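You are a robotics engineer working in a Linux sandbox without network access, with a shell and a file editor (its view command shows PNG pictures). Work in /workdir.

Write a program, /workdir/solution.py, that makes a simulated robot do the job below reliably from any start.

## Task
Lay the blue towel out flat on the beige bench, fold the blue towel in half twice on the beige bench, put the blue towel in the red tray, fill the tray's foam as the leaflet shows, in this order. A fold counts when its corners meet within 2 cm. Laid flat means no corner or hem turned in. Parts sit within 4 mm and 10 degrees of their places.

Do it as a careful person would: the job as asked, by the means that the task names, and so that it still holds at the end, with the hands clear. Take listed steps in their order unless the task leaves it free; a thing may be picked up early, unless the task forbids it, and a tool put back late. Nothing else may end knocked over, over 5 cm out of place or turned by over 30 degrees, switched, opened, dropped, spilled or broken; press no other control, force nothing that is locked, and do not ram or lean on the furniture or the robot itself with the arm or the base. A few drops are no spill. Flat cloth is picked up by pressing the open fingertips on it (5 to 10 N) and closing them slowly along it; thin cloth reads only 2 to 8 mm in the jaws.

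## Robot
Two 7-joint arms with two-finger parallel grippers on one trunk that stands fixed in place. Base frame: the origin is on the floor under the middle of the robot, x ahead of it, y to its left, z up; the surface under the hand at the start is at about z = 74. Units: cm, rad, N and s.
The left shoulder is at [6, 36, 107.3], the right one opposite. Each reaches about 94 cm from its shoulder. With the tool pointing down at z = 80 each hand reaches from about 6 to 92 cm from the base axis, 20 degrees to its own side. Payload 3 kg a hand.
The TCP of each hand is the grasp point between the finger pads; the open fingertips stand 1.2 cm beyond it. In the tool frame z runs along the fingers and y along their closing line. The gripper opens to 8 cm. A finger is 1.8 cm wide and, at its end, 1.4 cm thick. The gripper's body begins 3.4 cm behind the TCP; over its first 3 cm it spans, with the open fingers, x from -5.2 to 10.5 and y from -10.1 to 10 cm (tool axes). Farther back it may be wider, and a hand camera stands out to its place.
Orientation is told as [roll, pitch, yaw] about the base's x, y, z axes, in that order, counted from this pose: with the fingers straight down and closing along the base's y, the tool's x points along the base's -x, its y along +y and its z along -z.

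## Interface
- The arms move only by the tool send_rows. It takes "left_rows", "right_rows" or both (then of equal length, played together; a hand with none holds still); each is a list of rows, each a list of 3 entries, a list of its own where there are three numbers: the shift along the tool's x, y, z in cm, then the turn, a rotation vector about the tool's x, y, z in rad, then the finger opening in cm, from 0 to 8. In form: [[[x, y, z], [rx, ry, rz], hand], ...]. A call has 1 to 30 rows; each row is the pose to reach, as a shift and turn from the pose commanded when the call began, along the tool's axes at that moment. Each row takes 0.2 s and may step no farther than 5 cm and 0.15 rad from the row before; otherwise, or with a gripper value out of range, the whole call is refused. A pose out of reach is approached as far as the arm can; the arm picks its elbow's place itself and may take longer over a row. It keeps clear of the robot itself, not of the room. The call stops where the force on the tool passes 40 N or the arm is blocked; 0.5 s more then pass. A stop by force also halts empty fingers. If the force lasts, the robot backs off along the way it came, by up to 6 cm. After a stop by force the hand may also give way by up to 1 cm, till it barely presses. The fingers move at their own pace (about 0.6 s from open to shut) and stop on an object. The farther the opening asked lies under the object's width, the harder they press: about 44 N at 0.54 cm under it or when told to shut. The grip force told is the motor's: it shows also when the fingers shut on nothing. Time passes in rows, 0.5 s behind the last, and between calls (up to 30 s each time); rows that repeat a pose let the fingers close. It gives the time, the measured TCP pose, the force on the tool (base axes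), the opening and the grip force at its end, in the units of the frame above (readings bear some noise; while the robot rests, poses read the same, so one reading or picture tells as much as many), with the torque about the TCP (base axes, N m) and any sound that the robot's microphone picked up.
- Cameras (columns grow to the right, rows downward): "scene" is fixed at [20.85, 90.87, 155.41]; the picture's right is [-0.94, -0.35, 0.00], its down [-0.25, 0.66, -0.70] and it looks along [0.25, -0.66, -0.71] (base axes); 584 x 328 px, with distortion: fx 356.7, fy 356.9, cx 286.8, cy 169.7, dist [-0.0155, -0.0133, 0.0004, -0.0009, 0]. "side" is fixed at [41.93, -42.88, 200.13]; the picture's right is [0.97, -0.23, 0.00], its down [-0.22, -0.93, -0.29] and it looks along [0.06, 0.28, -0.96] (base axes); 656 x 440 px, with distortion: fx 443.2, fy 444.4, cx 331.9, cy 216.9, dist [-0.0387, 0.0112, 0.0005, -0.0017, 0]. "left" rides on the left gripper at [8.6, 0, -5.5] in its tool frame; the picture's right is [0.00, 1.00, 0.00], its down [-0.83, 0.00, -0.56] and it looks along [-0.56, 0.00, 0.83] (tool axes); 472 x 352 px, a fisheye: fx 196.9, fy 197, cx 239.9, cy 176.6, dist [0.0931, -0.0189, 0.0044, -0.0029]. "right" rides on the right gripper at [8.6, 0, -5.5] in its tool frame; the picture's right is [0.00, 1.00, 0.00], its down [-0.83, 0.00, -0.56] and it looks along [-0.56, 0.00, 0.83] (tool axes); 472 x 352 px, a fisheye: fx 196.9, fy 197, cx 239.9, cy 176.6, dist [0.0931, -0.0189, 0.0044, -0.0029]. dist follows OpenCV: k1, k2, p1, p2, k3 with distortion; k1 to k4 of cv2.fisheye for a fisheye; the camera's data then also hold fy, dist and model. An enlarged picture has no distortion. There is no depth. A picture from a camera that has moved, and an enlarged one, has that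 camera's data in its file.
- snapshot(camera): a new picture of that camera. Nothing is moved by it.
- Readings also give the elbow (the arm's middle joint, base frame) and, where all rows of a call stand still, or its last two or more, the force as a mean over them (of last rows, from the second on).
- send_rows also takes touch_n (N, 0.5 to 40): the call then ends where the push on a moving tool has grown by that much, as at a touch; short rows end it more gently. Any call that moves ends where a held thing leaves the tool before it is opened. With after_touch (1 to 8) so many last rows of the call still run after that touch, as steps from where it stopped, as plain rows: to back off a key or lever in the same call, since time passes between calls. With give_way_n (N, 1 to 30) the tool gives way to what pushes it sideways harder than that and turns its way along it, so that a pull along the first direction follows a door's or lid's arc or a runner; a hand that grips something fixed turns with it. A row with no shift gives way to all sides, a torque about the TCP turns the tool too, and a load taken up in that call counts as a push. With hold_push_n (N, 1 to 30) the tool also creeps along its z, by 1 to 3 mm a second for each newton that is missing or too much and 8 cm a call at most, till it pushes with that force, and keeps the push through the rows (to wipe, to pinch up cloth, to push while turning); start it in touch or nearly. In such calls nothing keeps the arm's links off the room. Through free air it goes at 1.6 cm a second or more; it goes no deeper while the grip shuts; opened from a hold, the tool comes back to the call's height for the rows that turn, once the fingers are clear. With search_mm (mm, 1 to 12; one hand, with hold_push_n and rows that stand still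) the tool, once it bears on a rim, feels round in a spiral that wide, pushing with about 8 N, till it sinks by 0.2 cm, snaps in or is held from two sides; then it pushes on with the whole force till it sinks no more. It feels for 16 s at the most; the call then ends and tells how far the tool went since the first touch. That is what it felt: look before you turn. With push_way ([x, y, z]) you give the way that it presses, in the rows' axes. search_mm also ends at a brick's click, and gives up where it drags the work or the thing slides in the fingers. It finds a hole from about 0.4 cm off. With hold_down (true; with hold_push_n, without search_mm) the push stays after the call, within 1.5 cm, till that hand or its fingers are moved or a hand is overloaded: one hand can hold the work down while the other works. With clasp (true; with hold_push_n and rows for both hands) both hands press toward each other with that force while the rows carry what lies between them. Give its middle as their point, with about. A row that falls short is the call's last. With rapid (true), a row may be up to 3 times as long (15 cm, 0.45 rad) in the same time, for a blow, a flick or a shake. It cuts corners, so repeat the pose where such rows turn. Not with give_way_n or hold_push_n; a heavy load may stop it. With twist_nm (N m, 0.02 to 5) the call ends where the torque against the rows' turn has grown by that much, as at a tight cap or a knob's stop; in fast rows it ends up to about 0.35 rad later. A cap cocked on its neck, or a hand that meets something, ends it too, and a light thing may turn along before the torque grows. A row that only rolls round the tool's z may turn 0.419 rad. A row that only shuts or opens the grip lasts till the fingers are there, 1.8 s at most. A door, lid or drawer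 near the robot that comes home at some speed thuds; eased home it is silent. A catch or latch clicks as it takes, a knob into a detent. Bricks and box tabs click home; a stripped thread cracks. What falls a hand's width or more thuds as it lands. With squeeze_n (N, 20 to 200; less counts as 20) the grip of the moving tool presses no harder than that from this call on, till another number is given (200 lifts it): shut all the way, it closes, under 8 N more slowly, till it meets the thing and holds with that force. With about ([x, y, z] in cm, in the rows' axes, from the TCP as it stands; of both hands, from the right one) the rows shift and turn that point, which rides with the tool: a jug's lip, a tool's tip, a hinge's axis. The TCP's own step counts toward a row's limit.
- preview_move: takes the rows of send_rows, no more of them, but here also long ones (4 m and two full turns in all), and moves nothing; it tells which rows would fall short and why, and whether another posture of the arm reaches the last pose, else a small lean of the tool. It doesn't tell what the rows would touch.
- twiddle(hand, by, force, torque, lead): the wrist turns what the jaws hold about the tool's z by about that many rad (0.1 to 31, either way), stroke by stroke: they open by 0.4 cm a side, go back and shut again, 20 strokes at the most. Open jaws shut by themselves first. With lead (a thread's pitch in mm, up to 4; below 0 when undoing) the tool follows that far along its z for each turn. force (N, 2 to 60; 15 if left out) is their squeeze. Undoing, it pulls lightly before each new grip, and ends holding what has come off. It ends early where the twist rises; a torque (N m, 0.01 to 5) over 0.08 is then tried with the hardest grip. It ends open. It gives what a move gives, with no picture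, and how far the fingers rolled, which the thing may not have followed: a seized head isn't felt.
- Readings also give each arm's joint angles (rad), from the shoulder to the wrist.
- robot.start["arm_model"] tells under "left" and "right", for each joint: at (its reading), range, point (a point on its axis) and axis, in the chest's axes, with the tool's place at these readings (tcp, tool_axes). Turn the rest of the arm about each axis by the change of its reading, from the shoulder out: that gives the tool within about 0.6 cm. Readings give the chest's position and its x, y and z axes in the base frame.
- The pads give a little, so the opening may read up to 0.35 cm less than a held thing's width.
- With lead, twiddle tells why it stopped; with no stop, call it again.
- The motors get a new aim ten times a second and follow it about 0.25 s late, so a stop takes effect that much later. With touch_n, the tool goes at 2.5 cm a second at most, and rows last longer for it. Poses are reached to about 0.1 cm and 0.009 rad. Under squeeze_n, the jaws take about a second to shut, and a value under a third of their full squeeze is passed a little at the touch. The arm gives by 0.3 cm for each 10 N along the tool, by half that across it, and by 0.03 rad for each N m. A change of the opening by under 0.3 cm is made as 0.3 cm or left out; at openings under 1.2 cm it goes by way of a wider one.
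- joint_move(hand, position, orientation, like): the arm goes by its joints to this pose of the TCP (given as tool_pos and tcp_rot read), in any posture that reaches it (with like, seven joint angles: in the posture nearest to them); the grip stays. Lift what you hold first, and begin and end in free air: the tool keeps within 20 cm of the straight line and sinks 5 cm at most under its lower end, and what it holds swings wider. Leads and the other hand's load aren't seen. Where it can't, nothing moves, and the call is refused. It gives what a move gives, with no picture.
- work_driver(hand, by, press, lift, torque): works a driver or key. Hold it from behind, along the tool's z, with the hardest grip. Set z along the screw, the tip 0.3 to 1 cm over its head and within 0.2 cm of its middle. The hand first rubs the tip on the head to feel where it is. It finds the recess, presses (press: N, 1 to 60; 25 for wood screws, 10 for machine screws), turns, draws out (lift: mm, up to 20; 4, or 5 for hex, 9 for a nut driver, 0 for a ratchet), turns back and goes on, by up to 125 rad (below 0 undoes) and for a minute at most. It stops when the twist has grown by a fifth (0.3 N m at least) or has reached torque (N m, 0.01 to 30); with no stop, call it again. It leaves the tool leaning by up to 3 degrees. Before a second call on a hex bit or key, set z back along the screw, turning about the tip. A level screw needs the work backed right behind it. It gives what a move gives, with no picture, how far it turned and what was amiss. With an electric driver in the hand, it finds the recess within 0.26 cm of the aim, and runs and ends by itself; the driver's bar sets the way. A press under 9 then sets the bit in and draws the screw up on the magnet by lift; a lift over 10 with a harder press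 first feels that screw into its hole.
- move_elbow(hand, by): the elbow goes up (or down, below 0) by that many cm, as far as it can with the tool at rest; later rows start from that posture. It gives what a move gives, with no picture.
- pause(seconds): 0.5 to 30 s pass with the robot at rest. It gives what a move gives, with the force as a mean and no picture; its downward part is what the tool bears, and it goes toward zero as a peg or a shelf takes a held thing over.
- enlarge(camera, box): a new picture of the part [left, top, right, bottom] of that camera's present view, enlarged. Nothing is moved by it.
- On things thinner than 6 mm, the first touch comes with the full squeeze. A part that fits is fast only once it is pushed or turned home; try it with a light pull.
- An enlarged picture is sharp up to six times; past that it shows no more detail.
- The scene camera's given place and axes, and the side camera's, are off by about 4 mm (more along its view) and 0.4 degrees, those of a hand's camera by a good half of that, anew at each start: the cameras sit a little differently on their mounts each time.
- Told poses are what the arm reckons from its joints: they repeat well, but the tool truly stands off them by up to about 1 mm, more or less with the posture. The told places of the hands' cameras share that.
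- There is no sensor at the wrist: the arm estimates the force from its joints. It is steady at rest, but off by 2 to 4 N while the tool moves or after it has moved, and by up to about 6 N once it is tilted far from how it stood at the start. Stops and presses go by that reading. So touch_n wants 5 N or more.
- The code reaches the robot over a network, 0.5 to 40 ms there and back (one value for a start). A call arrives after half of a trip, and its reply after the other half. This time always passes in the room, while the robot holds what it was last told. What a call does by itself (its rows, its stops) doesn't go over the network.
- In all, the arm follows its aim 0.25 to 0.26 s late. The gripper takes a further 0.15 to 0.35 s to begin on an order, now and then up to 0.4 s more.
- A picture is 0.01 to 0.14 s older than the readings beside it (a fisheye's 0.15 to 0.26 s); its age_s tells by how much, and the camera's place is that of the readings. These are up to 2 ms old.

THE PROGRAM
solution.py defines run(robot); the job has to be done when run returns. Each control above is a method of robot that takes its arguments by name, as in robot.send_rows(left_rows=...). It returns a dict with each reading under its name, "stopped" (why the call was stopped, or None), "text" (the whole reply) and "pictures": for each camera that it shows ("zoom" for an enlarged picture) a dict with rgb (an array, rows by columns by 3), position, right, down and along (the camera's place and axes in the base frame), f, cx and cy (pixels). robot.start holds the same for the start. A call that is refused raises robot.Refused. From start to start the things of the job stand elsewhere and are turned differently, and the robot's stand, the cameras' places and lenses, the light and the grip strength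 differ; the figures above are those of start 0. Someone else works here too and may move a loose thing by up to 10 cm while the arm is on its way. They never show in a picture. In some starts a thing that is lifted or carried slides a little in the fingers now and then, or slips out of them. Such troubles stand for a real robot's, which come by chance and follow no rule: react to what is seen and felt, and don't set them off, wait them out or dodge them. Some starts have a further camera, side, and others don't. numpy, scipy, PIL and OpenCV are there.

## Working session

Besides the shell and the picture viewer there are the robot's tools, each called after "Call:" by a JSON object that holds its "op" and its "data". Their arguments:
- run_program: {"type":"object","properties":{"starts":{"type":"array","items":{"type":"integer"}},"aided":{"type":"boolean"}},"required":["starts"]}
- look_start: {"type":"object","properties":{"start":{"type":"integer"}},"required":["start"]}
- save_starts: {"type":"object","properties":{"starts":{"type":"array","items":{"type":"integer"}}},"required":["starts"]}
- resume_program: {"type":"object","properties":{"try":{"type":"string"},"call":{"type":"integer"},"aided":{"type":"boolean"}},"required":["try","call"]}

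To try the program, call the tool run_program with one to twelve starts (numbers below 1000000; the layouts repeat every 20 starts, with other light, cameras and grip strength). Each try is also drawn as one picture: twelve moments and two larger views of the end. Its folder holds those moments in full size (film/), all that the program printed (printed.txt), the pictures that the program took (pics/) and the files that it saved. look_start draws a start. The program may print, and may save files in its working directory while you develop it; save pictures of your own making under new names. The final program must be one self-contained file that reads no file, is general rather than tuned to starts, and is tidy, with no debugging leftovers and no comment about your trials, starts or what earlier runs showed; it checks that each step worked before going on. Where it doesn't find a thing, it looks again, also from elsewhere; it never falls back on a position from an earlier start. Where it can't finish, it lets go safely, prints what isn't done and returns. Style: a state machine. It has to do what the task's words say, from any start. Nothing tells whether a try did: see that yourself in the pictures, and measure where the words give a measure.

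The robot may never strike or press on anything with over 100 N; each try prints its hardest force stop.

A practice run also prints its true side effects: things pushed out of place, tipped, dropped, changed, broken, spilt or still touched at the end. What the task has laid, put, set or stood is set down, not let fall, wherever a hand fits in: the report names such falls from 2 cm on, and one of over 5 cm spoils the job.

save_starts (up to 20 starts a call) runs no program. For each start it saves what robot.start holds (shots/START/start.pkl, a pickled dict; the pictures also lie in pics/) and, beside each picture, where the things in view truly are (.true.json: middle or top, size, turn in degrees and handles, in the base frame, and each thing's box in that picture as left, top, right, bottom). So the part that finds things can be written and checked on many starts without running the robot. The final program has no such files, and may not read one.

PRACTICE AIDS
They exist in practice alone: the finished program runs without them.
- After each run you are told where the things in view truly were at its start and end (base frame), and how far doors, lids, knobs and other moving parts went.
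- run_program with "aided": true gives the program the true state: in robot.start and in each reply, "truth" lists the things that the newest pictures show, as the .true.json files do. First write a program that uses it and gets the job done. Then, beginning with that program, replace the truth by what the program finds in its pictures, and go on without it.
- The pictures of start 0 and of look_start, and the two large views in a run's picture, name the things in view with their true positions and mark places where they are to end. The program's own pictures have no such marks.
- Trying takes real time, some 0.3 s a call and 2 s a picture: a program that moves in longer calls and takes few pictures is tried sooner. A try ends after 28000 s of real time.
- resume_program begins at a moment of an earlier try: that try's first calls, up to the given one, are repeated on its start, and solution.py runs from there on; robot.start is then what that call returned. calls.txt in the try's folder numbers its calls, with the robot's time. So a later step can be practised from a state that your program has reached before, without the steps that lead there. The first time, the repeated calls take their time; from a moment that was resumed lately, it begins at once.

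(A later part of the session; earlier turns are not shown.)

```bash
cd /workdir && wc -l src/*.py && cat src/4_towel.py
```

```text
  168 src/0_base.py
  216 src/1_see.py
  171 src/2_rig.py
  431 src/3_parts.py
  511 src/4_towel.py
  231 src/5_job.py
 1728 total
# ---------------------------------------------------------------- the towel's outline

def evened(rim):
    """A rim smoothed, anticlockwise, in steps of 0.2 cm."""
    if cv2.contourArea(rim.astype(np.float32), True) < 0:
        rim = rim[::-1]
    rim = gaussian_filter1d(rim, 1.5, axis=0, mode="wrap")
    rim = np.vstack([rim, rim[:1]])
    run = np.r_[0, np.cumsum(norm(np.diff(rim, axis=0)))]
    return np.stack([np.interp(np.arange(0, run[-1], 0.2), run, rim[:, k]) for k in (0, 1)], 1)


def area(rim):
    return cv2.contourArea(rim.astype(np.float32))


def bends(rim, span):
    a, b = rim - np.roll(rim, span, 0), np.roll(rim, -span, 0) - rim
    return np.arctan2(a[:, 0] * b[:, 1] - a[:, 1] * b[:, 0], (a * b).sum(1))


def tips(rim):
    sharp = bends(rim, 5)
    return [i for i in range(len(rim)) if sharp[i] > 0.5 and sharp[i] == sharp.take(range(i - 6, i + 7), mode="wrap").max()]


def hems(rim):
    """Stretches of the rim that may be a whole hem, best first: (score, first index, last index)."""
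    sharp, wide = bends(rim, 5), bends(rim, 12)
    found = []
    for i, j in product(tips(rim), repeat=2):
        count = (j - i) % len(rim)
        if 110 < count < 190:
            between = sharp.take(range(i + 8, i + count - 7), mode="wrap")
            rough = (np.maximum(-between - 0.2, 0) + np.maximum(between - 0.6, 0)).sum()
            score = sum(min(wide[k], 1.5) + 0.5 * min(sharp[k], 1.3) for k in (i, j))
            found.append((score - 0.2 * abs(count * 0.2 - 32) - 0.2 * rough, i, j))
    return sorted(found, reverse=True)


def chord(rim, point, direction):
    """Where a line through a point leaves the rim, backward and forward, as distances along it."""
    along = (rim[np.abs((rim - point) @ perp(direction)) < 0.4] - point) @ direction
    need(len(along) > 1 and np.ptp(along) > 2, "the towel is not where its outline suggests")
    middle = (along.min() + along.max()) / 2
    return along[along < middle].mean(), along[along > middle].mean()


def corner_of(rim, u, v):
    """Where the two sides of a rim that face along u and along v meet."""
    a, b = rim @ u, rim @ v
    x, y = a[np.argmax(a + b)], b[np.argmax(a + b)]
    first, second = (a > x - 2) & (np.abs(b - y + 2.5) < 1.2), (b > y - 2) & (np.abs(a - x + 2.5) < 1.2)
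    return u * (np.median(a[first]) if first.any() else x) + v * (np.median(b[second]) if second.any() else y)


class Rectangle:
    """The rectangle along the sides of a rim; u points roughly ahead and v to the left."""

    def __init__(self, rim):
        self.rim = rim
        self.centre, _, angle = cv2.minAreaRect(rim.astype(np.float32))
        self.u = towards(wrap(np.radians(angle), np.pi / 2))
        for _ in range(2):
            sides = []
            for d in (self.u, perp(self.u), -self.u, -perp(self.u)):
                out, along = (rim - self.centre) @ d, (rim - self.centre) @ perp(d)
                side = (out > 0.3 * out.max()) & (np.abs(along) < 0.33 * np.ptp(along))
                sides.append(np.polyfit(along[side], out[side], 1) if side.sum() > 5 else (0, out.max()))
            slope, out = np.transpose(sides)
            self.centre = self.centre + self.u * (out[0] - out[2]) / 2 + perp(self.u) * (out[1] - out[3]) / 2
            self.u = towards(heading(self.u) - np.median(slope))
        self.v, self.size = perp(self.u), out[:2] + out[2:]

    def corner_gap(self):
        """How far the rim is from the rectangle's corners, at most."""
        corners = self.centre + grid([-0.5, 0.5], [-0.5, 0.5]).reshape(-1, 2) * self.size @ np.array([self.u, self.v])
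        return norm(self.rim[:, None] - corners).min(0).max()


def grooves(view, rim, margin):
    """The area of the dark lines that hems and pleats draw inside a rim, farther in than a margin."""
    inside = cv2.fillPoly(np.zeros(view.seen.shape, np.uint8), [((rim - view.origin) / view.res).astype(np.int32)], 1)
    deep = cv2.distanceTransform(inside, cv2.DIST_L2, 5) * view.res > margin
    shade = np.log(cv2.GaussianBlur(view.rgb[..., 1:].sum(-1) + 20, (0, 0), 1.0))
    groove = cv2.morphologyEx(shade, cv2.MORPH_BLACKHAT, cv2.getStructuringElement(cv2.MORPH_ELLIPSE, (7, 7)))
    return (deep & (groove > 0.05)).sum() * view.res ** 2


# least and most of the short and of the long side, widest gap at a corner, most groove
NEAT = (((32.0, 35.0), (32.0, 35.0), 1.1, np.inf), ((15.5, 17.5), (32.0, 34.8), 1.3, 1.0), ((15.5, 17.6), (15.5, 17.9), 1.4, 1.0))


def is_neat(view, rim, folds):
    """Whether the towel lies flat, or folded so many times with its corners together."""
    box, (*sides, gap, groove) = Rectangle(rim), NEAT[folds]
    return (all(low < size < high for size, (low, high) in zip(sorted(box.size), sides)) and area(rim) > 0.96 * box.size.prod()
            and box.corner_gap() < gap and grooves(view, rim, 1.8) < groove)


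# ---------------------------------------------------------------- handling the towel

ELBOW_OUT = (-0.7, 1.1, 1.4, 2.1, -1.1, 1.4, -0.3)
ELBOW_AHEAD = (-0.3, 0.9, 1.1, 2.6, -2.1, 1.0, 1.3)
ELBOW_UP = (0.0, 0.1, 0.0, 2.1, 0.0, 0.9, 0.0)
ABREAST = {"left": -np.pi / 2, "right": np.pi / 2}
PRESS_Z = BENCH_Z + 1.1
SPLAY = 0.25
TILT = 0.33
OVER, JUT = -3, 1.9
TRAIL = ((0, 91.2), (1, 88.2), (5, 85.7), (13.7, 78.5), (17.2, 76.6))


class Scoop(NamedTuple):
    """How a hand takes several layers at once."""
    bite: float         # from the cloth's end to the pinning finger
    inset: float        # from the cloth's side to that finger
    level: float        # the height over the bench that it is pressed down to
    tilt: float = 0.0   # the hand's lean, which takes the pushing finger below the bench's edge
    drop: float = 0.0   # or else how much lower that finger goes, on the bench
    ease: float = 0.0   # how far the hand rises while it shuts


def pair(centre, z, span, splay=0.0, back=0.0, turn=0.0):
    """Waypoints for both hands abreast, leaning apart and back toward the robot; turn swings the pair round."""
    out = {h: towards(turn + SIGN[h] * np.pi / 2) for h in HANDS}
    return {h: way(centre + out[h] * span / 2, z, ABREAST[h] + turn, leaning(out[h], splay) + leaning(-AHEAD, back)) for h in HANDS}


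def pinning(hand, pin, turn, tilt, gap):
    """The waypoint, one of a pair abreast, at which the far finger's tip rests on a point; tilt lowers the near finger."""
    u = towards(turn)
    yaw, lean = ABREAST[hand] + turn, leaning(SIGN[hand] * perp(u), SPLAY) + leaning(-u, tilt)
    place = pin - frame(yaw, lean) @ vec(0.9, SIGN[hand] * gap / 2, 1.2)
    return way(place, place[2], yaw, lean, gap)


class Towel:
    """The two-handed work on the towel."""

    def __init__(self, rig, bench):
        self.rig, self.bench = rig, bench
        self.centre = self.lane = self.scene = self.hint = None

    def ready(self, like):
        """Puts the arms, well above the bench, in a posture."""
        rig, waiting = self.rig, set(HANDS)
        for hand in HANDS * 2:
            if hand in waiting:
                place = (self.bench.edge + 17, self.bench.home[1] + 25 + SIGN[hand] * 22)
                with suppress(rig.robot.Refused):
                    rig.attempt(**{hand: way(z=max(92, rig.aim[hand][2]), grip=8)})
                    rig.posture(hand, way(place, 104, ABREAST[hand] * (like is ELBOW_OUT), (0, 0)), like)
                    waiting.remove(hand)
        need(not waiting, "an arm cannot get into its posture")

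    def stand_back(self):
        """Takes both hands up off the towel, and the left one aside."""
        rig, paths = self.rig, {}
        for hand, pose in rig.aim.items():
            y = SIGN[hand] * max(SIGN[hand] * pose[1], SIGN[hand] * self.centre[1] + 14)
            up = way((np.clip(pose[0], 44, self.bench.edge + 20), y), max(94, pose[2]), pose[3], (0, 0), pose[6])
            paths[hand] = [way(z=max(pose[2], min(pose[2] + 4, 83))), in_reach(hand, up, 27)]
        paths["left"].append(way((max(46, self.bench.edge + 10), self.lane + 38), 108, -0.9, (0, 0), 8))
        rig.move(**paths)

    def view(self, half=21, height=116):
        """The towel's rim as seen from above."""
        rig, bench = self.rig, self.bench
        self.stand_back()
        for _ in range(3):
            rig.move(hold=1, right=rig.overhead("right", (min(self.centre[0] - 2, bench.edge + 22), self.centre[1]), height))
            view = rig.look("right", self.centre, half, BENCH_Z + 0.2)
            rims = view.patches(is_towel(*view.tint(bench.paper["right"])), 30)
            if rims:
                middle = (rims[0].min(0) + rims[0].max(0)) / 2
                whole = np.abs(rims[0] - self.centre).max() < half + 0.5
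                self.centre = middle
                if whole:
                    self.scene = view
                    return evened(rims[0])
            half, height = half + 6, min(height + 8, 126)
        raise Setback("the towel is not in sight")

    def reachable(self, *pairs):
        return {h: [in_reach(h, filled(p[h], self.rig.aim[h]), 27) for p in pairs] for h in HANDS}

    def sweep(self, *pairs, **arguments):
        """Moves both hands, with the towel, through pairs of waypoints."""
        self.rig.move(**self.reachable(*pairs), **arguments)

    # ----- taking hold

    def stances(self, hand, xy, yaw, opening):
        """Ways to set open fingertips on a point, square to a yaw and clear of the things around: (cost, waypoint)."""
        obstacles, found = self.bench.obstacles(), []
        for quarter, lean in product((-1, 0, 1, 2), (0, -0.25, 0.25, 0.5)):
            turn = ABREAST[hand] + wrap(yaw + quarter * np.pi / 2 - ABREAST[hand])
            pose = way(xy, PRESS_Z + 0.7 * abs(lean), turn, leaning(towards(turn), lean), opening)
            on_bench = xy[0] - self.bench.edge > max(2, 0.8 + abs(np.sin(turn)) * (opening / 2 + 0.7))
            if on_bench and room(pose, obstacles) > 0.5 and 25 < norm(stretch_of(hand, pose)) < 71.3:
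                found.append((abs(turn - ABREAST[hand]) + 2 * abs(lean) + lean + 0.8 * abs(quarter), pose))
        return found

    def approach(self, grasps):
        """Paths that bring the hands from well above to just over their grasps, the right one ahead of the left."""
        paths = {}
        for hand, grasp in grasps.items():
            start, top = self.rig.aim[hand], 103 if hand == "left" and grasp[0] > self.bench.leaflet[0] - 12 else 90
            high, low = (in_reach(hand, filled(way(z=min(z, start[2])), grasp), 27) for z in (top, 84))
            paths[hand] = [high if hand == "right" else 0.7 * start + 0.3 * high, high, low, filled(way(z=grasp[2] + 2), grasp)]
        return paths

    def press(self, grasps):
        """Brings the fingertips down on the towel."""
        rig = self.rig
        rig.move(**{h: filled(way(z=g[2] + 0.9), g) for h, g in grasps.items()})
        rig.rub(step=0.25, hold=1, **grasps)
        print('  press', [(round(rig.pos[h][2] - g[2], 2), round(rig.force[h][2])) for h, g in grasps.items()], end='') #DEV

    def pinch(self, grasps):
        """Gathers a ridge of cloth between the fingers and lifts it a little."""
        self.press(grasps)
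        closing = {h: [filled(way(grip=gap), g) for gap in (*np.linspace(g[6], 1.4, 5)[1:], 0, 0, 0)] for h, g in grasps.items()}
        self.rig.rub(options={"squeeze_n": 200}, **closing)
        self.lift(list(grasps), vec(0, 0))

    def lift(self, hands, shift):
        rig = self.rig
        if max(rig.width[h] for h in hands) > 0.5:
            rig.fingers(**{h: 0 for h in hands})
        rig.rub(step=1.0, **{h: way(rig.aim[h][:2] + shift, BENCH_Z + 4.5, grip=0) for h in hands})
        print(' lifted', [rig.width[h] for h in hands]) #DEV
        need(min(rig.width[h] for h in hands) > 0.12, "a hand missed the towel")

    def tauten(self, poses, spans):
        """Draws the hands apart, through the waypoints that poses gives for each span, till the towel pulls; gives the span before."""
        rig, pulls = self.rig, []
        for span in spans:
            self.sweep(poses(span), hold=1)
            pulls.append((rig.force["right"] - rig.force["left"]) @ unit(rig.pos["left"] - rig.pos["right"]))
            if pulls[-1] - pulls[0] > 5:
                break
        print('  span %.1f' % span, np.round(pulls).astype(int)) #DEV
        return spans[len(pulls) - 2]

    # ----- laying it flat

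    def hem_grasps(self, rim, candidates):
        """Grasps at the ends of the first hem that both hands can get at, and the turns that bring it across; or None."""
        for _, *ends in candidates:
            options, turns = [], {}
            for hand, (k, sense) in zip(HANDS, sorted(zip(ends, (1, -1)), key=lambda end: -rim[end[0], 1])):
                along = unit(rim[(k + sense * 22) % len(rim)] - rim[(k + sense * 3) % len(rim)])
                turns[hand] = wrap(heading(along) - ABREAST[hand])
                options.append(self.stances(hand, rim[k] + 1.8 * along + 1.5 * sense * perp(along), ABREAST[hand] + turns[hand], 4.0))
            for left, right in sorted(product(*options), key=lambda both: both[0][0] + both[1][0])[:12]:
                grasps = {"left": left[1], "right": right[1]}
                apart = min(room(left[1], shell(right[1])), room(right[1], shell(left[1])))
                if apart > 1.5 and self.rig.feasible(**self.approach(grasps)):
                    print('  hem %.1f' % _, [np.round(g[:6] - [self.bench.edge, self.lane, 74, 0, 0, 0], 1) for g in grasps.values()]) #DEV
                    return grasps, turns

    def spread(self, grasps, turns):
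        """Lifts the towel by the ends of a hem and lays it toward the robot, till that hem hangs over the bench's edge."""
        self.rig.move(**self.approach(grasps))
        self.pinch(grasps)
        yaws = {h: np.clip(g[3] - turns[h], *sorted((0, ABREAST[h]))) for h, g in grasps.items()}

        def held(x, z, span, back=0.0):
            return {h: filled(way(yaw=yaws[h]), p) for h, p in pair(vec(self.bench.edge + x, self.lane), z, span, back=back).items()}

        self.sweep({h: way(z=86) for h in HANDS}, held(22, 109, 19))
        span = self.tauten(lambda s: held(22, 109, s), (20, 22.5, 24.5, 26, 27, 28, 29, 30))
        self.sweep(held(36, 107, span, 0.45), hold=3)
        self.sweep(held(35, 103, span, 0.45), held(28, 99, span, 0.2), held(8, 81, span), step=2.5)
        self.sweep(held(OVER, 78.5, span) if span > 25 and self.trails_far() else held(6, 78, span), step=2.5, hold=1)
        self.rig.fingers(left=[2, 4, 5, 5], right=[2, 4, 5, 5])
        self.centre = vec(self.bench.edge + 14, self.lane)

    def trails_far(self):
        """Whether enough of the held towel lies on the bench to keep it there when its hem hangs over the edge."""
        blue = False
        for hand in HANDS:
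            view = TopView(self.rig.robot.snapshot(camera=hand)["pictures"][hand], (self.bench.edge + 31, self.lane), (9, 20), res=0.4)
< truncated lines 294-295 >
....tint(self.bench.paper[hand])) & view.seen).sum() * 0.16), end='') #DEV
        print() #DEV
        return blue.sum() * view.res ** 2 > 120

    def draw_out(self, rim):
        """Draws the towel away from the robot under two fingertips on its far hem, which pulls it straight."""
        box, obstacles, grasps, goals = Rectangle(rim), self.bench.obstacles(), {}, {}
        for hand in HANDS:
            for aside in SIGN[hand] * np.arange(min(box.size[1] / 2 - 2, 14.5), 3, -1):
                goal = in_reach(hand, way((self.bench.edge + TOWEL_SIDE + 1.2, self.lane + aside), PRESS_Z, 0, (0, 0), 0.5))
                goal[2] += 0.1 + 0.7 * norm(goal[4:6])
                point = box.centre + box.v * aside
                grasps[hand], goals[hand] = filled(way(point + box.u * (chord(rim, point, box.u)[1] - 1.6)), goal), goal
                if min(room(goal, obstacles), room(grasps[hand], obstacles)) > 1:
                    break
        self.rig.move(**self.approach(grasps))
        self.press(grasps)
        self.rig.rub(step=0.8, hold=1, **goals)
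        print(' drawn', [self.rig.force[h] for h in HANDS], aside) #DEV
        self.centre = vec(self.bench.edge + 19, self.lane)

    def shake_out(self, rim):
        """Hangs the towel by the sharpest corner that a hand can get at and trails it out on the bench."""
        rig, sharp, edge = self.rig, bends(rim, 10), self.bench.edge
        options = []
        for k, hand in product(tips(rim), HANDS):
            inward = unit(rim[(k + 10) % len(rim)] + rim[k - 10] - 2 * rim[k])
            point = rim[k] + 2.6 * inward
            options += [(0.3 * cost - sharp[k] + 0.04 * norm(point - self.hint), hand, grasp)
                        for cost, grasp in self.stances(hand, point, heading(inward), 3.6)]
        for _, hand, grasp in sorted(options, key=lambda option: option[0])[:12]:
            if rig.feasible(**self.approach({hand: grasp})):
                break
        else:
            raise Setback("no corner of the towel can be got at")
        print('  tip', hand, np.round(grasp[:6] - [edge, self.lane, 74, 0, 0, 0], 1)) #DEV
        if hand == "left":
            self.bench.withdraw("right")
        rig.move(**{hand: [*self.approach({hand: grasp})[hand][:-1], way(z=grasp[2] + 3)]})
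        rig.attempt(step=0.25, options={"touch_n": 6}, **{hand: grasp})
        grasp[2] = max(grasp[2], rig.pos[hand][2] - 0.3)
        self.pinch({hand: grasp})
        far, near = (vec(edge + x, self.lane + y) for x, y in ((min(30, 72 - edge), 15), (8, -15)))
        path = ((rig.aim[hand], 96), (far, 122), (far, 118), (0.9 * far + 0.1 * near, 110), (near, 78))
        rig.move(step=3, **{hand: [in_reach(hand, way(xy, z, ABREAST[hand], (0, 0), 0), 27) for xy, z in path]})
        rig.fingers(**{hand: [2, 4, 5, 5]})
        self.centre = (far + near) / 2

    def put_down(self):
        """Lays whatever the hands hold of the towel on the bench."""
        rig = self.rig
        hands = [h for h in HANDS if rig.aim[h][6] == 0]
        if any(rig.width[h] > 0.12 and rig.pos[h][2] > 81 for h in hands):
            middle = np.mean([rig.aim[h][:3] for h in hands], 0)
            ahead = min(8 + 0.6 * (middle[2] - 78), 24)
            shifts = (vec(self.bench.edge + x, self.lane, z) - middle for x, z in ((ahead, middle[2]), (8, 78.5)))
            poses = [{h: filled(way(rig.aim[h][:2] + shift[:2], rig.aim[h][2] + shift[2]), rig.aim[h]) for h in hands} for shift in shifts]
            rig.attempt(step=3, **{h: [in_reach(h, p[h], 27) for p in poses] for h in hands})
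            self.centre = vec(self.bench.edge + 16, self.lane)

    # ----- folding

    def strip_place(self):
        """The middle and heading for the doubled towel, so that one corner juts over the bench's edge and the hands have room at both ends."""
        bench = self.bench
        side, obstacles, options = bench.berth()[1] + 11.5, bench.obstacles(), []
        for y, turn in product(side + np.arange(10, 30), np.arange(-0.55, -0.2, 0.05)):
            u, v = towards(turn), perp(towards(turn))
            end = vec(bench.edge - JUT + turn, y) + v * TOWEL_SIDE / 4
            grips = {h: pinning(h, vec(*(end + u * 2.5 + SIGN[h] * v * 7.6), BENCH_Z), turn, TILT * (h == "right"), 2) for h in HANDS}
            margins = (*((norm(stretch_of(h, grips[h])) - 24) / 2 for h in HANDS), y + TOWEL_SIDE * u[1] - side - 1,
                       room(pair(end + u * 31, 77, 13.4, SPLAY, turn=turn)["left"], obstacles))
            options.append((min(*margins, 2) - abs(turn + 0.35) - 0.01 * y, end + u * TOWEL_SIDE / 2, turn, margins))
        print('  place', np.round(max(options, key=lambda option: option[0])[3], 1)) #DEV
        return max(options, key=lambda option: option[0])[1:3]

    def fold_once(self, rim):
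        """Lifts the flat towel by the ends of its midline, swings it round and lays it down doubled, moving to the left."""
        bench, box = self.bench, Rectangle(rim)
        bench.edge = find_edge(self.scene, bench.paper["right"], bench.edge + 1.5, 3, self.lane + np.arange(-18, 18))
        right, left = chord(rim, box.centre, box.v)
        middle, span, turn = box.centre + box.v * (left + right) / 2, left - right - 2.8, heading(box.u)
        goal, slant = self.strip_place()
        grasps = {h: filled(p, way(grip=4.4)) for h, p in pair(middle, PRESS_Z, span, turn=turn).items()}
        self.rig.move(**self.approach(grasps))
        self.pinch(grasps)
        self.sweep(pair(middle, 86, span - 1, turn=turn), pair(middle, 93, span - 1.2), step=2.5)
        span = self.tauten(lambda s: pair(middle, 93, s), span + vec(-0.8, -0.2, 0.4, 1.0))
        forward = perp(towards(slant))
        start = goal - forward * 11
        for turn in slant + np.pi / 2 * vec(1, -1) * (1 if goal[1] < -2 else -1):
            swing = [pair(middle + (start - middle) * k, 93, span - 0.3, turn=turn * k) for k in np.linspace(0, 1, 7)[1:]]
            laying = [pair(start + forward * run, z, span, turn=turn) for run, z in TRAIL]
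            overswing = pair(start, 93, span, turn=1.1 * turn)
            if self.rig.feasible(**self.reachable(*swing[1::2], overswing, *laying[::2], pair(goal + forward * 9, 77, span, turn=turn))):
                break
            print('not', turn, self.rig.preview[:300]) #DEV
        self.sweep(*swing, turn=0.1, hold=3)
        self.sweep(*laying, step=2)
        self.lay_down(forward, 0.0)
        self.centre = goal

    def lay_down(self, forward, thickness, opening=4.0):
        """Lowers the held cloth and opens the leading fingers; the hands move and open by turns, as grippers lag."""
        rig = self.rig
        rig.rub(step=0.3, **{h: way(z=PRESS_Z + 0.55 + thickness + 0.7 * norm(rig.aim[h][4:6])) for h in HANDS})
        if V.get('pics') and thickness: rig.robot.enlarge(camera='right', box=[110, 100, 370, 270]); rig.robot.tw('down') #DEV
        paths = {h: [] for h in HANDS}
        for hand, gap in product(HANDS, np.linspace(1.3, opening, 4)):
            paths[hand] += [way(grip=gap), in_reach(hand, filled(way(rig.aim[hand][:2] + forward * gap / 2, grip=gap), rig.aim[hand]), 0)]
        rig.rub(hold=1, **paths)
        if V.get('pics') and thickness: rig.robot.enlarge(camera='right', box=[110, 100, 370, 270]); rig.robot.tw('open') #DEV

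    def scoop(self, rim, scoops):
        """Takes every layer of the near end at both corners: one finger of each hand pins it and the other pushes it against that.

        The right hand goes first, while the left one keeps the top layer from creeping toward it."""
        rig, box = self.rig, Rectangle(rim)
        turn, end = heading(box.u), box.centre - box.u * (box.size[0] / 2 - 3)
        sides = dict(zip(HANDS[::-1], chord(rim, end, box.v)))
        pins = {}
        for hand, aside in sides.items():
            hem = chord(rim, end + box.v * (aside - SIGN[hand] * 2.3), box.u)[0]
            pins[hand] = end + box.u * (hem + scoops[hand].bite) + box.v * (aside - SIGN[hand] * scoops[hand].inset)

        def pose(hand, gap, up=0.0, grip=None):
            how = scoops[hand]
            waypoint = pinning(hand, vec(*pins[hand], BENCH_Z + how.level + up), turn, how.tilt + how.drop / (gap + 1.4), gap)
            return filled(way(grip=grip), waypoint)

        def above(hand, waypoint):
            return [filled(way(waypoint[:2] + box.u * 4 + SIGN[hand] * box.v * 2, 88), waypoint), filled(way(z=waypoint[2] + 3), waypoint)]

        def close(hand, **other):
            steps = [pose(hand, gap, grip=grip) for wider, gap in zip(gaps[hand], gaps[hand][1:]) for grip in (wider, gap)]
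            rig.rub(options={"squeeze_n": 200}, **{hand: steps}, **other)
            if V.get('pics'): rig.robot.enlarge(camera='right', box=[110, 100, 370, 270]); print(np.round([rig.force[h][2] for h in HANDS]), end=''); rig.robot.tw('narrow') #DEV
            rig.rub(**{hand: [pose(hand, 0.5, up * scoops[hand].ease, grip) for grip, up in ((V.get('last', 1.3), 0.3), (0, 0.3), (0, 1))]}, **other)
            rig.fingers(**{hand: 0})
            if V.get('pics'): rig.robot.enlarge(camera='right', box=[110, 100, 370, 270]); print(np.round([rig.force[h][2] for h in HANDS]), rig.width[hand], end=''); rig.robot.tw('shut') #DEV
            for how in V.get('unjam', ()):
                if rig.width[hand] < 0.9:
                    break
                gap, up, push, tilt = how
                here = rig.aim[hand].copy()
                wide = filled(way(here[:2] - box.u * (gap - 1.6) / 2, grip=gap), here)
                there = here + vec(*(box.u * push), up, 0, *leaning(-box.u, tilt), 0)
                rig.rub(**{hand: [way(grip=gap), wide, filled(way(z=there[2], lean=there[4:6]), wide), filled(way(grip=gap), there), there, there]}, **other)
                rig.robot.enlarge(camera='right', box=[110, 100, 370, 270]); print(how, np.round([rig.force[h][2] for h in HANDS]), rig.width[hand], end=''); rig.robot.tw('unjam') #DEV
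            need(not V.get('stop'), 'stop')

        gaps = {h: np.linspace(1.3 + scoops[h].bite, V.get('last', 1.3), 1 + int(2.2 * (scoops[h].bite + 1.3 - V.get('last', 1.3)))) for h in HANDS}
        starts = {h: pose(h, gaps[h][0]) for h in HANDS}
        for ahead in (0, 5, 10, 15) if scoops["right"].tilt else ():
            with suppress(rig.robot.Refused):
                high = above("right", starts["right"])[0]
                rig.posture("right", filled(way(high[:2] + AHEAD * ahead, 88 + ahead / 2), high), ELBOW_AHEAD)
                break
        for aside in np.arange(7, 14, 1.5):
            point = end + box.u * (box.size[0] - 6) + box.v * (sides["right"] + aside)
            weight = in_reach("left", pinning("left", vec(*point, BENCH_Z + scoops["left"].level - 0.08), turn, 0, 2))
            if rig.feasible(left=[*above("left", weight), weight + vec(0, -0.7, 0, 0, 0, 0, 0)], right=[*above("right", starts["right"]), pose("right", 0.5)]):
                break
        print('  aside', aside, weight[4:6], end='') #DEV
        rig.move(left=above("left", weight), right=above("right", starts["right"]))
        self.press({"left": weight, "right": starts["right"]})
        if V.get('pics'): rig.robot.enlarge(camera='right', box=[110, 100, 370, 270]); rig.robot.tw('pinned') #DEV
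        close("right", left=weight)
        rig.rub(left=[way(z=weight[2] + 4), filled(way(z=weight[2] + 4), starts["left"])])
        self.press({"left": starts["left"]})
        if V.get('pics'): rig.robot.enlarge(camera='left', box=[110, 100, 370, 270]); rig.robot.tw('pinned') #DEV
        close("left", right=rig.aim["right"])
        self.lift(HANDS, box.u * 2.8)
        if V.get('pics'): rig.robot.enlarge(camera='right', box=[110, 100, 370, 270]); rig.robot.tw('lifted') #DEV
        return sides["left"] - sides["right"] - scoops["left"].inset - scoops["right"].inset - 1.4

    def far_corner(self, box, expected):
        """Where the right hand, on its way there, sees the doubled towel's far right corner."""
        view = self.rig.look("right", expected + box.v * 2, 7, BENCH_Z + 0.25, 0.07)
        around = box_distance((view.xy - expected) @ np.array([box.u, box.v]).T - (0, 2), (5, 5)) < 0
        rims = view.patches(is_towel(*view.tint(self.bench.paper["right"])) & around, 12)
        corner = corner_of(rims[0], box.u, -box.v) if rims else expected
        print('  corner', corner - expected) #DEV
        return corner if norm(corner - expected) < 3 else expected

    def fold_twice(self, rim):
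        """Carries the jutting end of the doubled towel over onto its far end."""
        box = Rectangle(rim)
        turn, corner = heading(box.u), corner_of(rim, box.u, -box.v)
        bite = np.clip((self.bench.edge - rim[:, 0].min() + 0.6) / box.u[0], 2.3, 3.3)
        scoops = {"left": Scoop(2.3, 1.4, 0.0, drop=0.27, ease=0.45), "right": Scoop(bite, 0.8, 0.0, tilt=TILT, ease=0.45)}
        print('  jut %.2f' % (self.bench.edge - rim[:, 0].min()), 'edge %.2f' % (self.bench.edge - self.rig.robot.edge)) #DEV
        span = self.scoop(rim, scoops)

        def arc(*points):
            end = corner + box.v * (span / 2 + 1.25)
            return ({h: pair(end - box.u * (short + scoops[h].bite), z, span, SPLAY, turn=turn)[h] for h in HANDS} for short, z in points)

        self.sweep(*arc((20, 84.2), (14.2, 88.2), (10, 87.1), (6, 84)), step=1.5, hold=2)
        corner = self.far_corner(box, corner)
        if V.get('pics'): self.rig.robot.tw('arc'); print('   seen', corner - self.rig.robot.o[:2]) #DEV
        self.sweep(*arc((1.5, 79.2), (0, 77.4)), step=1.5)
        self.lay_down(box.u, 0.45)
        self.centre = box.centre + box.u * 8.3

    # ----- stowing

    def stow(self, rim):
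        """Takes the folded towel by the ends of its crease and trails it into the tray's compartment."""
        box, tray, bite = Rectangle(rim), self.bench.tray, V.get('bite', 3.8)
        span = self.scoop(rim, {"left": Scoop(bite, 1.4, 0.05, drop=0.36, ease=V.get('ease', 0)), "right": Scoop(bite, 1.1, 0.05, drop=0.36, ease=V.get('ease', 0))})
        goal, u = posed(COMPARTMENT, tray)[:2], towards(tray[3])

        def held(ahead, z, span):
            return pair(goal + u * ahead, z, span, SPLAY, turn=tray[3])

        self.sweep(*(pair(box.centre + box.u * ahead, z, span, SPLAY, turn=heading(box.u)) for ahead, z in ((1, 86), (5, 92), (5, 97))), step=2.5)
        self.sweep(held(5, 97, span - 0.5), step=3.5)
        span = self.tauten(lambda s: held(5, 97, s), span + vec(-0.5, 0.1, 0.7, 1.3))
        self.sweep(held(9, 97 - bite, span), step=2, hold=3)
        if V.get('pics'): self.rig.robot.enlarge(camera='right', box=[110, 40, 370, 270]); self.rig.robot.tw('hung') #DEV
        trail = ((9, 95.5 - bite), (8, 93 - bite), (4.6, 89.3 - bite), (bite - 6.5, 79.5), (bite - 9.6, 77.8))
        self.sweep(*(held(ahead, z, span) for ahead, z in trail), step=1.2)
        self.lay_down(-u, 0.9, bite)
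        self.centre = goal
```

```bash
cd /workdir && cat src/5_job.py && cat solution.py && cat devrun.py
```

```text
# ---------------------------------------------------------------- the job

STEPS = ("lay the towel flat", "fold it twice", "put it in the tray", "fill the foam", "put the tray back")

# state: (how often it may be entered, where to go on after a setback in it)
STATES = {
    "survey": (3, "survey"),
    "clear": (8, "clear"),
    "make_room": (12, "make_room"),
    "assess": (40, "make_room"),
    "spread": (12, "make_room"),
    "draw_out": (14, "make_room"),
    "shake_out": (10, "make_room"),
    "fold_once": (7, "make_room"),
    "fold_twice": (7, "make_room"),
    "stow": (6, "make_room"),
    "dock": (10, "dock"),
    "fill": (20, "dock"),
    "seat": (6, "dock"),
    "tidy": (3, "tidy"),
}


class Job:
    """The state machine: each state does its step, checks it and names the next state."""

    def __init__(self, robot):
        self.robot, self.rig = robot, Rig(robot)
        self.bench = Bench(self.rig)
        self.towel = Towel(self.rig, self.bench)
        self.visits, self.misses, self.done, self.rim = Counter(), Counter(), set(), None
        self.tried, self.sitting = [], set()

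    def run(self, state="survey"):
        while state:
            limit, fallback = STATES[state]
            self.visits[state] += 1
            if self.visits[state] > limit:
                print(f"Giving up on '{state}'.")
                state = None if state in ("survey", "tidy") else "tidy"
                continue
            try:
                print('>>', state, self.mark()) #DEV
                state = getattr(self, state)()
            except (Setback, self.robot.Refused) as trouble:
                print(f"Setback in '{state}': {trouble}")
                self.let_go()
                state = fallback
        undone = [step for step in STEPS if step not in self.done]
        print("Not done: " + "; ".join(undone) if undone else "The job is done.")

    def let_go(self):
        """Puts down whatever is held and takes the open hands up."""
        rig, bench = self.rig, self.bench
        with suppress(Setback, self.robot.Refused):
            if bench.carried and rig.width[bench.carried[0]] > 1:
                bench.set_down(*bench.carried)
            elif not bench.carried and self.towel.lane is not None:
                self.towel.put_down()
        bench.carried = None
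        for hand in HANDS:
            with suppress(self.robot.Refused):
                rig.fingers(**{hand: [min(8, max(rig.aim[hand][6], rig.width[hand] + 1.5, 3))] * 3})
                rig.attempt(**{hand: in_reach(hand, filled(way(z=max(88, rig.aim[hand][2])), rig.aim[hand]))})

    # ----- making ready

    def survey(self):
        self.bench.survey()
        self.towel.lane = self.bench.home[1] + 23.7
        self.towel.centre = self.towel.hint = vec(self.bench.edge + 22, self.towel.lane + 7)
        return "clear"

    def in_the_way(self, part, pose):
        return pose[1] - part.width() / 2 < self.bench.home[1] + 53

    def clear(self):
        """Stands the parts that are in the towel's way farther off."""
        bench = self.bench
        if self.visits["clear"] > 1:
            self.towel.ready(ELBOW_UP)
        bench.find_loose()
        while True:
            blocking = [part for part, pose in bench.parts.items() if self.in_the_way(part, pose)]
            if not blocking:
                bench.withdraw("left")
                return "make_room"
            part = max(blocking, key=lambda p: p.height - 3 * self.misses[p])
            self.misses[part] += 1
            bench.shift("left", part, bench.free_spot("left", part, (bench.edge + 4, bench.leaflet[0] - 7), (bench.home[1] + 57, bench.end - 4)))
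            self.misses[part] = 0

    def make_room(self):
        """Has the tray a little to the right, and the arms ready for the towel."""
        bench, aside = self.bench, self.bench.home - vec(0, 7, 0, 0)
        if norm(bench.tray[:2] - aside[:2]) > 1.5:
            if self.visits["make_room"] > 1:
                self.towel.ready(ELBOW_UP)
            bench.slide_tray(aside)
        bench.heap = bench.heap[:0]
        self.towel.ready(ELBOW_OUT)
        return "assess"

    # ----- the towel

    def look(self, folds):
        """Looks at the towel; tells whether it lies neatly with so many folds."""
        self.rim = self.towel.view(*((13, 105) if folds == 2 else (21, 116)))
        self.info(folds) #DEV
        return is_neat(self.towel.scene, self.rim, folds)

    def juts(self):
        """Whether the doubled towel lies as the second fold needs it, with its near right corner over the bench's edge."""
        box = Rectangle(self.rim)
        return box.size[0] > box.size[1] and heading(box.u) < -0.1 and self.bench.edge - self.rim[:, 0].min() > 0.7

    def assess(self):
        """Takes up the folding where it stopped, or chooses what brings the towel nearer to lying flat."""
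        flat, box = self.look(0), Rectangle(self.rim)
        if STEPS[0] in self.done and is_neat(self.towel.scene, self.rim, 2) and self.misses["stow"] < 3:
            self.misses["stow"] += 1
            self.done.add(STEPS[1])
            return "stow"
        if STEPS[0] in self.done and is_neat(self.towel.scene, self.rim, 1) and self.juts() and self.misses["fold"] < 2:
            self.misses["fold"] += 1
            return "fold_twice"
        self.done -= set(STEPS[:3])
        self.misses["stow"] = self.misses["fold"] = 0
        near = box.centre[0] - box.size[0] / 2 - self.bench.edge
        if flat and abs(box.centre[1] - self.towel.lane) < 4 and near < 6:
            self.done.add(STEPS[0])
            self.tried = []
            return "fold_once"
        if box.size[1] > 25 and area(self.rim) > 450 and near < 1 and self.tried[-2:] != ["draw_out"] * 2:
            state = "draw_out"
        elif area(self.rim) < 320 and self.visits["fold_twice"] and "shake_out" not in self.tried[-1:]:
            state = "shake_out"
        else:
            state = "shake_out" if self.tried[-2:] == ["spread"] * 2 else "spread"
        self.tried.append(state)
        return state

    def spread(self):
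        """Takes the likeliest hem; of a towel that keeps a corner turned in, one that ends at that corner."""
        candidates = hems(self.rim)[:4]
        if area(self.rim) > 0.95 * TOWEL_SIDE ** 2:
            self.misses["flat"] += 1
            candidates = candidates if self.misses["flat"] % 2 else candidates[::-1]
        choice = self.towel.hem_grasps(self.rim, candidates)
        if not choice:
            self.tried.append("shake_out")
            return "shake_out"
        self.towel.spread(*choice)
        return "assess"

    def draw_out(self):
        self.towel.draw_out(self.rim)
        return "assess"

    def shake_out(self):
        self.towel.shake_out(self.rim)
        return "assess"

    def fold_once(self):
        self.towel.fold_once(self.rim)
        need(self.look(1), "the first fold is not neat")
        return "fold_twice"

    def fold_twice(self):
        self.towel.fold_twice(self.rim)
        need(self.look(2), "the second fold is not neat")
        self.done.add(STEPS[1])
        return "stow"

    def stow(self):
        bench = self.bench
        bench.slide_tray(bench.berth())
        need(self.look(2), "the folded towel was disturbed")
        self.towel.stow(self.rim)
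        self.look(2)
        inside = box_distance((self.rim - posed(COMPARTMENT, bench.tray)[:2]) @ posed(np.eye(3), bench.tray * [0, 0, 0, 1])[:2, :2].T, (11.1, 10.7))
        print('  inside %.1f' % inside.max(), 'groove %.1f' % grooves(self.towel.scene, self.rim, 2.2)) #DEV
        need(inside.max() < 5, "the towel is not in the tray")
        if inside.max() < 0.5 and grooves(self.towel.scene, self.rim, 2.2) < 6:
            self.done.add(STEPS[2])
        return "dock"

    # ----- the foam

    def dock(self):
        """Brings the foam within the left hand's reach, and finds it and the parts that are still to go in."""
        bench = self.bench
        self.towel.ready(ELBOW_UP)
        bench.withdraw("left")
        bench.slide_tray(bench.dock())
        bench.find_loose()
        need(not bench.lost or self.visits["dock"] > 3, "not in sight: " + ", ".join(part.name for part in bench.lost))
        if not bench.loose():
            return "tidy"
        bench.gauge_foam("left")
        return "fill"

    def fill(self):
        self.bench.insert("left", self.bench.loose()[0])
        return "seat"

    def seat(self):
        """Checks the part that went in last, and works it home if it sits askew."""
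        bench, part = self.bench, self.bench.seated[-1]
        for tries in range(4):
            if bench.sits("left", part):
                self.sitting.add(part)
                break
            if tries < 3:
                bench.reseat("left", part)
        if len(self.sitting) == len(LEAFLET_ORDER):
            self.done.add(STEPS[3])
        return "fill" if bench.loose() else "tidy"

    def tidy(self):
        """Slides the tray back to where it stood and takes the hands away."""
        bench = self.bench
        if STEPS[3] not in self.done:
            self.towel.ready(ELBOW_UP)
        bench.withdraw("left")
        bench.slide_tray(bench.home)
        self.done.add(STEPS[4])


def run(robot):
    Job(robot).run()
import sys; sys.path.insert(0,'/workdir')
from devrun import *
def go(j,r):
    main.V.update(pics=1,**variant([
      dict(unjam=[(2.4,0,0,0),(2.4,0,0,-0.3),(2.0,0.35,0.4,0.3),(2.0,0,0.5,0)],stop=1),
      dict(unjam=[(2.0,0.35,0.3,0),(2.0,0,0.5,0),(2.0,0,0.5,0)],stop=1),
      dict(bite=4.4,ease=0.45,unjam=[(2.0,0,0.4,0),(2.0,0,0.5,0)],stop=1),
      dict(last=2.2,unjam=[(2.0,0.35,0,0),(2.0,0,0.5,0)],stop=1),
    ]))
    at_stow(j,'075',131,145)
def run(robot): guard(robot,go)
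import sys,traceback,pickle,os
import main
from main import *
from dev import Spy
NAMES={p.name:p for p in LEAFLET_ORDER}
def mark(j):
    b,t,r=j.bench,j.towel,j.robot
    S=dict(aim={h:a.copy() for h,a in j.rig.aim.items()},trim=j.rig.trim,mount=j.rig.mount,bench={k:v for k,v in vars(b).items() if k not in('rig','parts','seated','carried','fallen','lost')},parts={p.name:q for p,q in b.parts.items()},seated=[p.name for p in b.seated],towel=dict(centre=t.centre,lane=t.lane,hint=t.hint),job=dict(visits=j.visits,done=j.done,rim=j.rim,tried=j.tried),scene=t.scene if j.rim is not None and len(j.done)==1 else None)
    pickle.dump(S,open('state%d.pkl'%r.n,'wb')); return '@%d t%.0f'%(r.n,r.t)
def restore(j,run,n):
    S=pickle.load(open('/workdir/runs/%s_start%d/state%d.pkl'%(run,j.robot.no,n),'rb'))
    j.rig.aim,j.rig.trim,j.rig.mount=S['aim'],S['trim'],S['mount']; vars(j.bench).update(S['bench']); vars(j.towel).update(S['towel']); vars(j).update(S.get('job',{})); j.towel.scene=S.get('scene')
    j.bench.parts={NAMES[k]:q for k,q in S['parts'].items()}; j.bench.seated=[NAMES[k] for k in S['seated']]
def info(j,folds):
    r,rim,v=j.robot,j.rim,j.towel.scene; R=Rectangle(rim); r.tw('look%d'%folds); r.keep('look%d_%d'%(folds,r.n),(rim,v.rgb.astype(np.uint8),v.origin))
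    print('   neat',is_neat(v,rim,folds),R.size,'area %.0f fill %.3f gap %.1f'%(area(rim),area(rim)/R.size.prod(),R.corner_gap()),'groove %.1f %.1f'%(grooves(v,rim,1.0),grooves(v,rim,1.8)),'c',R.centre-[r.edge,j.towel.lane],'%.2f'%heading(R.u))
Job.mark=mark; Job.info=info
def guard(robot,go):
    r=Spy(robot)
    try: go(Job(r),r)
    except Setback as e: print('ABORT',e)
    except Exception: print(traceback.format_exc())
    r.report()
def variant(V):
    p='/workdir/tmp/count'; n=int(open(p).read()); open(p,'w').write(str(n+1)); print('variant',n,V[n%len(V)]); return V[n%len(V)]
def truth(r,parts=LEAFLET_ORDER):
    print('   T',' '.join('%s %s t%s y%s'%(p.name[:3],r.truth[p.name]['centre'],r.truth[p.name].get('tilt'),r.truth[p.name]['yaw']) for p in parts if p.name in r.truth))
def topple(j,part):
    b,rig=j.bench,j.rig; goal=b.parts[part].copy(); b.inspect('left',part,goal); put=b.take('left',part,b.parts[part]); a=rig.aim['left']
    tip=a[4:6]@perp(towards(a[3])); d=0.75 if tip<0.2 else -0.75
    if part is BITS and rig.width['left']<3: lean=a[4:6]+leaning(perp(towards(a[3])),0.7); z=a[2]+4
    else: lean=a[4:6]+leaning(towards(a[3]),d); z=a[2]+0.5
    rig.move(left=[way(z=z),way(lean=lean)]); b.let_go('left',6); print()
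def falls(j,r):
    main.V['fall']=1; j.survey(); b,rig=j.bench,j.rig; j.clear()
    if r.no%2:
        spot=b.free_spot('left',OIL,(b.edge+10,b.leaflet[0]-12),(b.home[1]+50,b.end-10))
        for tip in (-0.8,0.95):
            yaw=-1.57; p=way(spot,92,yaw,leaning(towards(yaw),tip),0); rig.move(left=[way(z=100),filled(way(z=100),p),p])
            print('room',room(filled(way(z=80),p),b.obstacles()))
            if room(filled(way(z=79),p),b.obstacles())>0.3: rig.move(left=way(z=81)); rig.attempt(step=.4,options={'touch_n':6},left=way(z=75)); print('tip',tip,rig.pos['left'])
            rig.move(left=way(z=95))
        b.withdraw('left')
    for group in ((OIL,COUPLING,BITS),(LOCK,PLUGS)):
        for part in group:
            try: topple(j,part)
            except Setback as e: print('topple',e); j.let_go()
        for k in range(2):
            try: b.find_loose(); print('found; lost',[p.name for p in b.lost]); truth(r); break
            except (Setback,r.Refused) as e: print('SETBACK',e); j.let_go(); truth(r)
    r.snapshot(camera='scene'); truth(r)
def sabotage(j):
    b,rig=j.bench,j.rig; let_go=b.let_go; seen=set()
    def bad(hand,opening):
        if b.carried and b.carried[1] in b.seated and b.carried[1] not in seen:
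            seen.add(b.carried[1]); a=rig.aim[hand].copy(); d=towards(len(seen)*2.1)*(0.7 if b.carried[1] in(TIN,OIL,BITS) else 0.5)
            rig.move(**{hand:[way(z=a[2]+2.2),way(a[:2]+d)]}); opening+=1
        let_go(hand,opening)
    b.let_go=bad; sits=b.sits
    def s2(h,p): ok=sits(h,p); truth(j.robot,[p]); return ok
    b.sits=s2
def once(j):
    ft=j.fold_twice
    def f():
        try: return ft()
        except Setback as e: print('STOP',e); j.let_go(); return None
    j.fold_twice=f
def at_stow(j,run,state,look):
    aim=dict(j.rig.aim); restore(j,run,state); j.rig.aim=aim; j.bench.tray=j.bench.berth()
    j.rim=pickle.load(open('/workdir/runs/%s_start%d/look2_%d.pkl'%(run,j.robot.no,look),'rb'))[0][0]
    j.towel.stow(j.rim); j.look(2)
```

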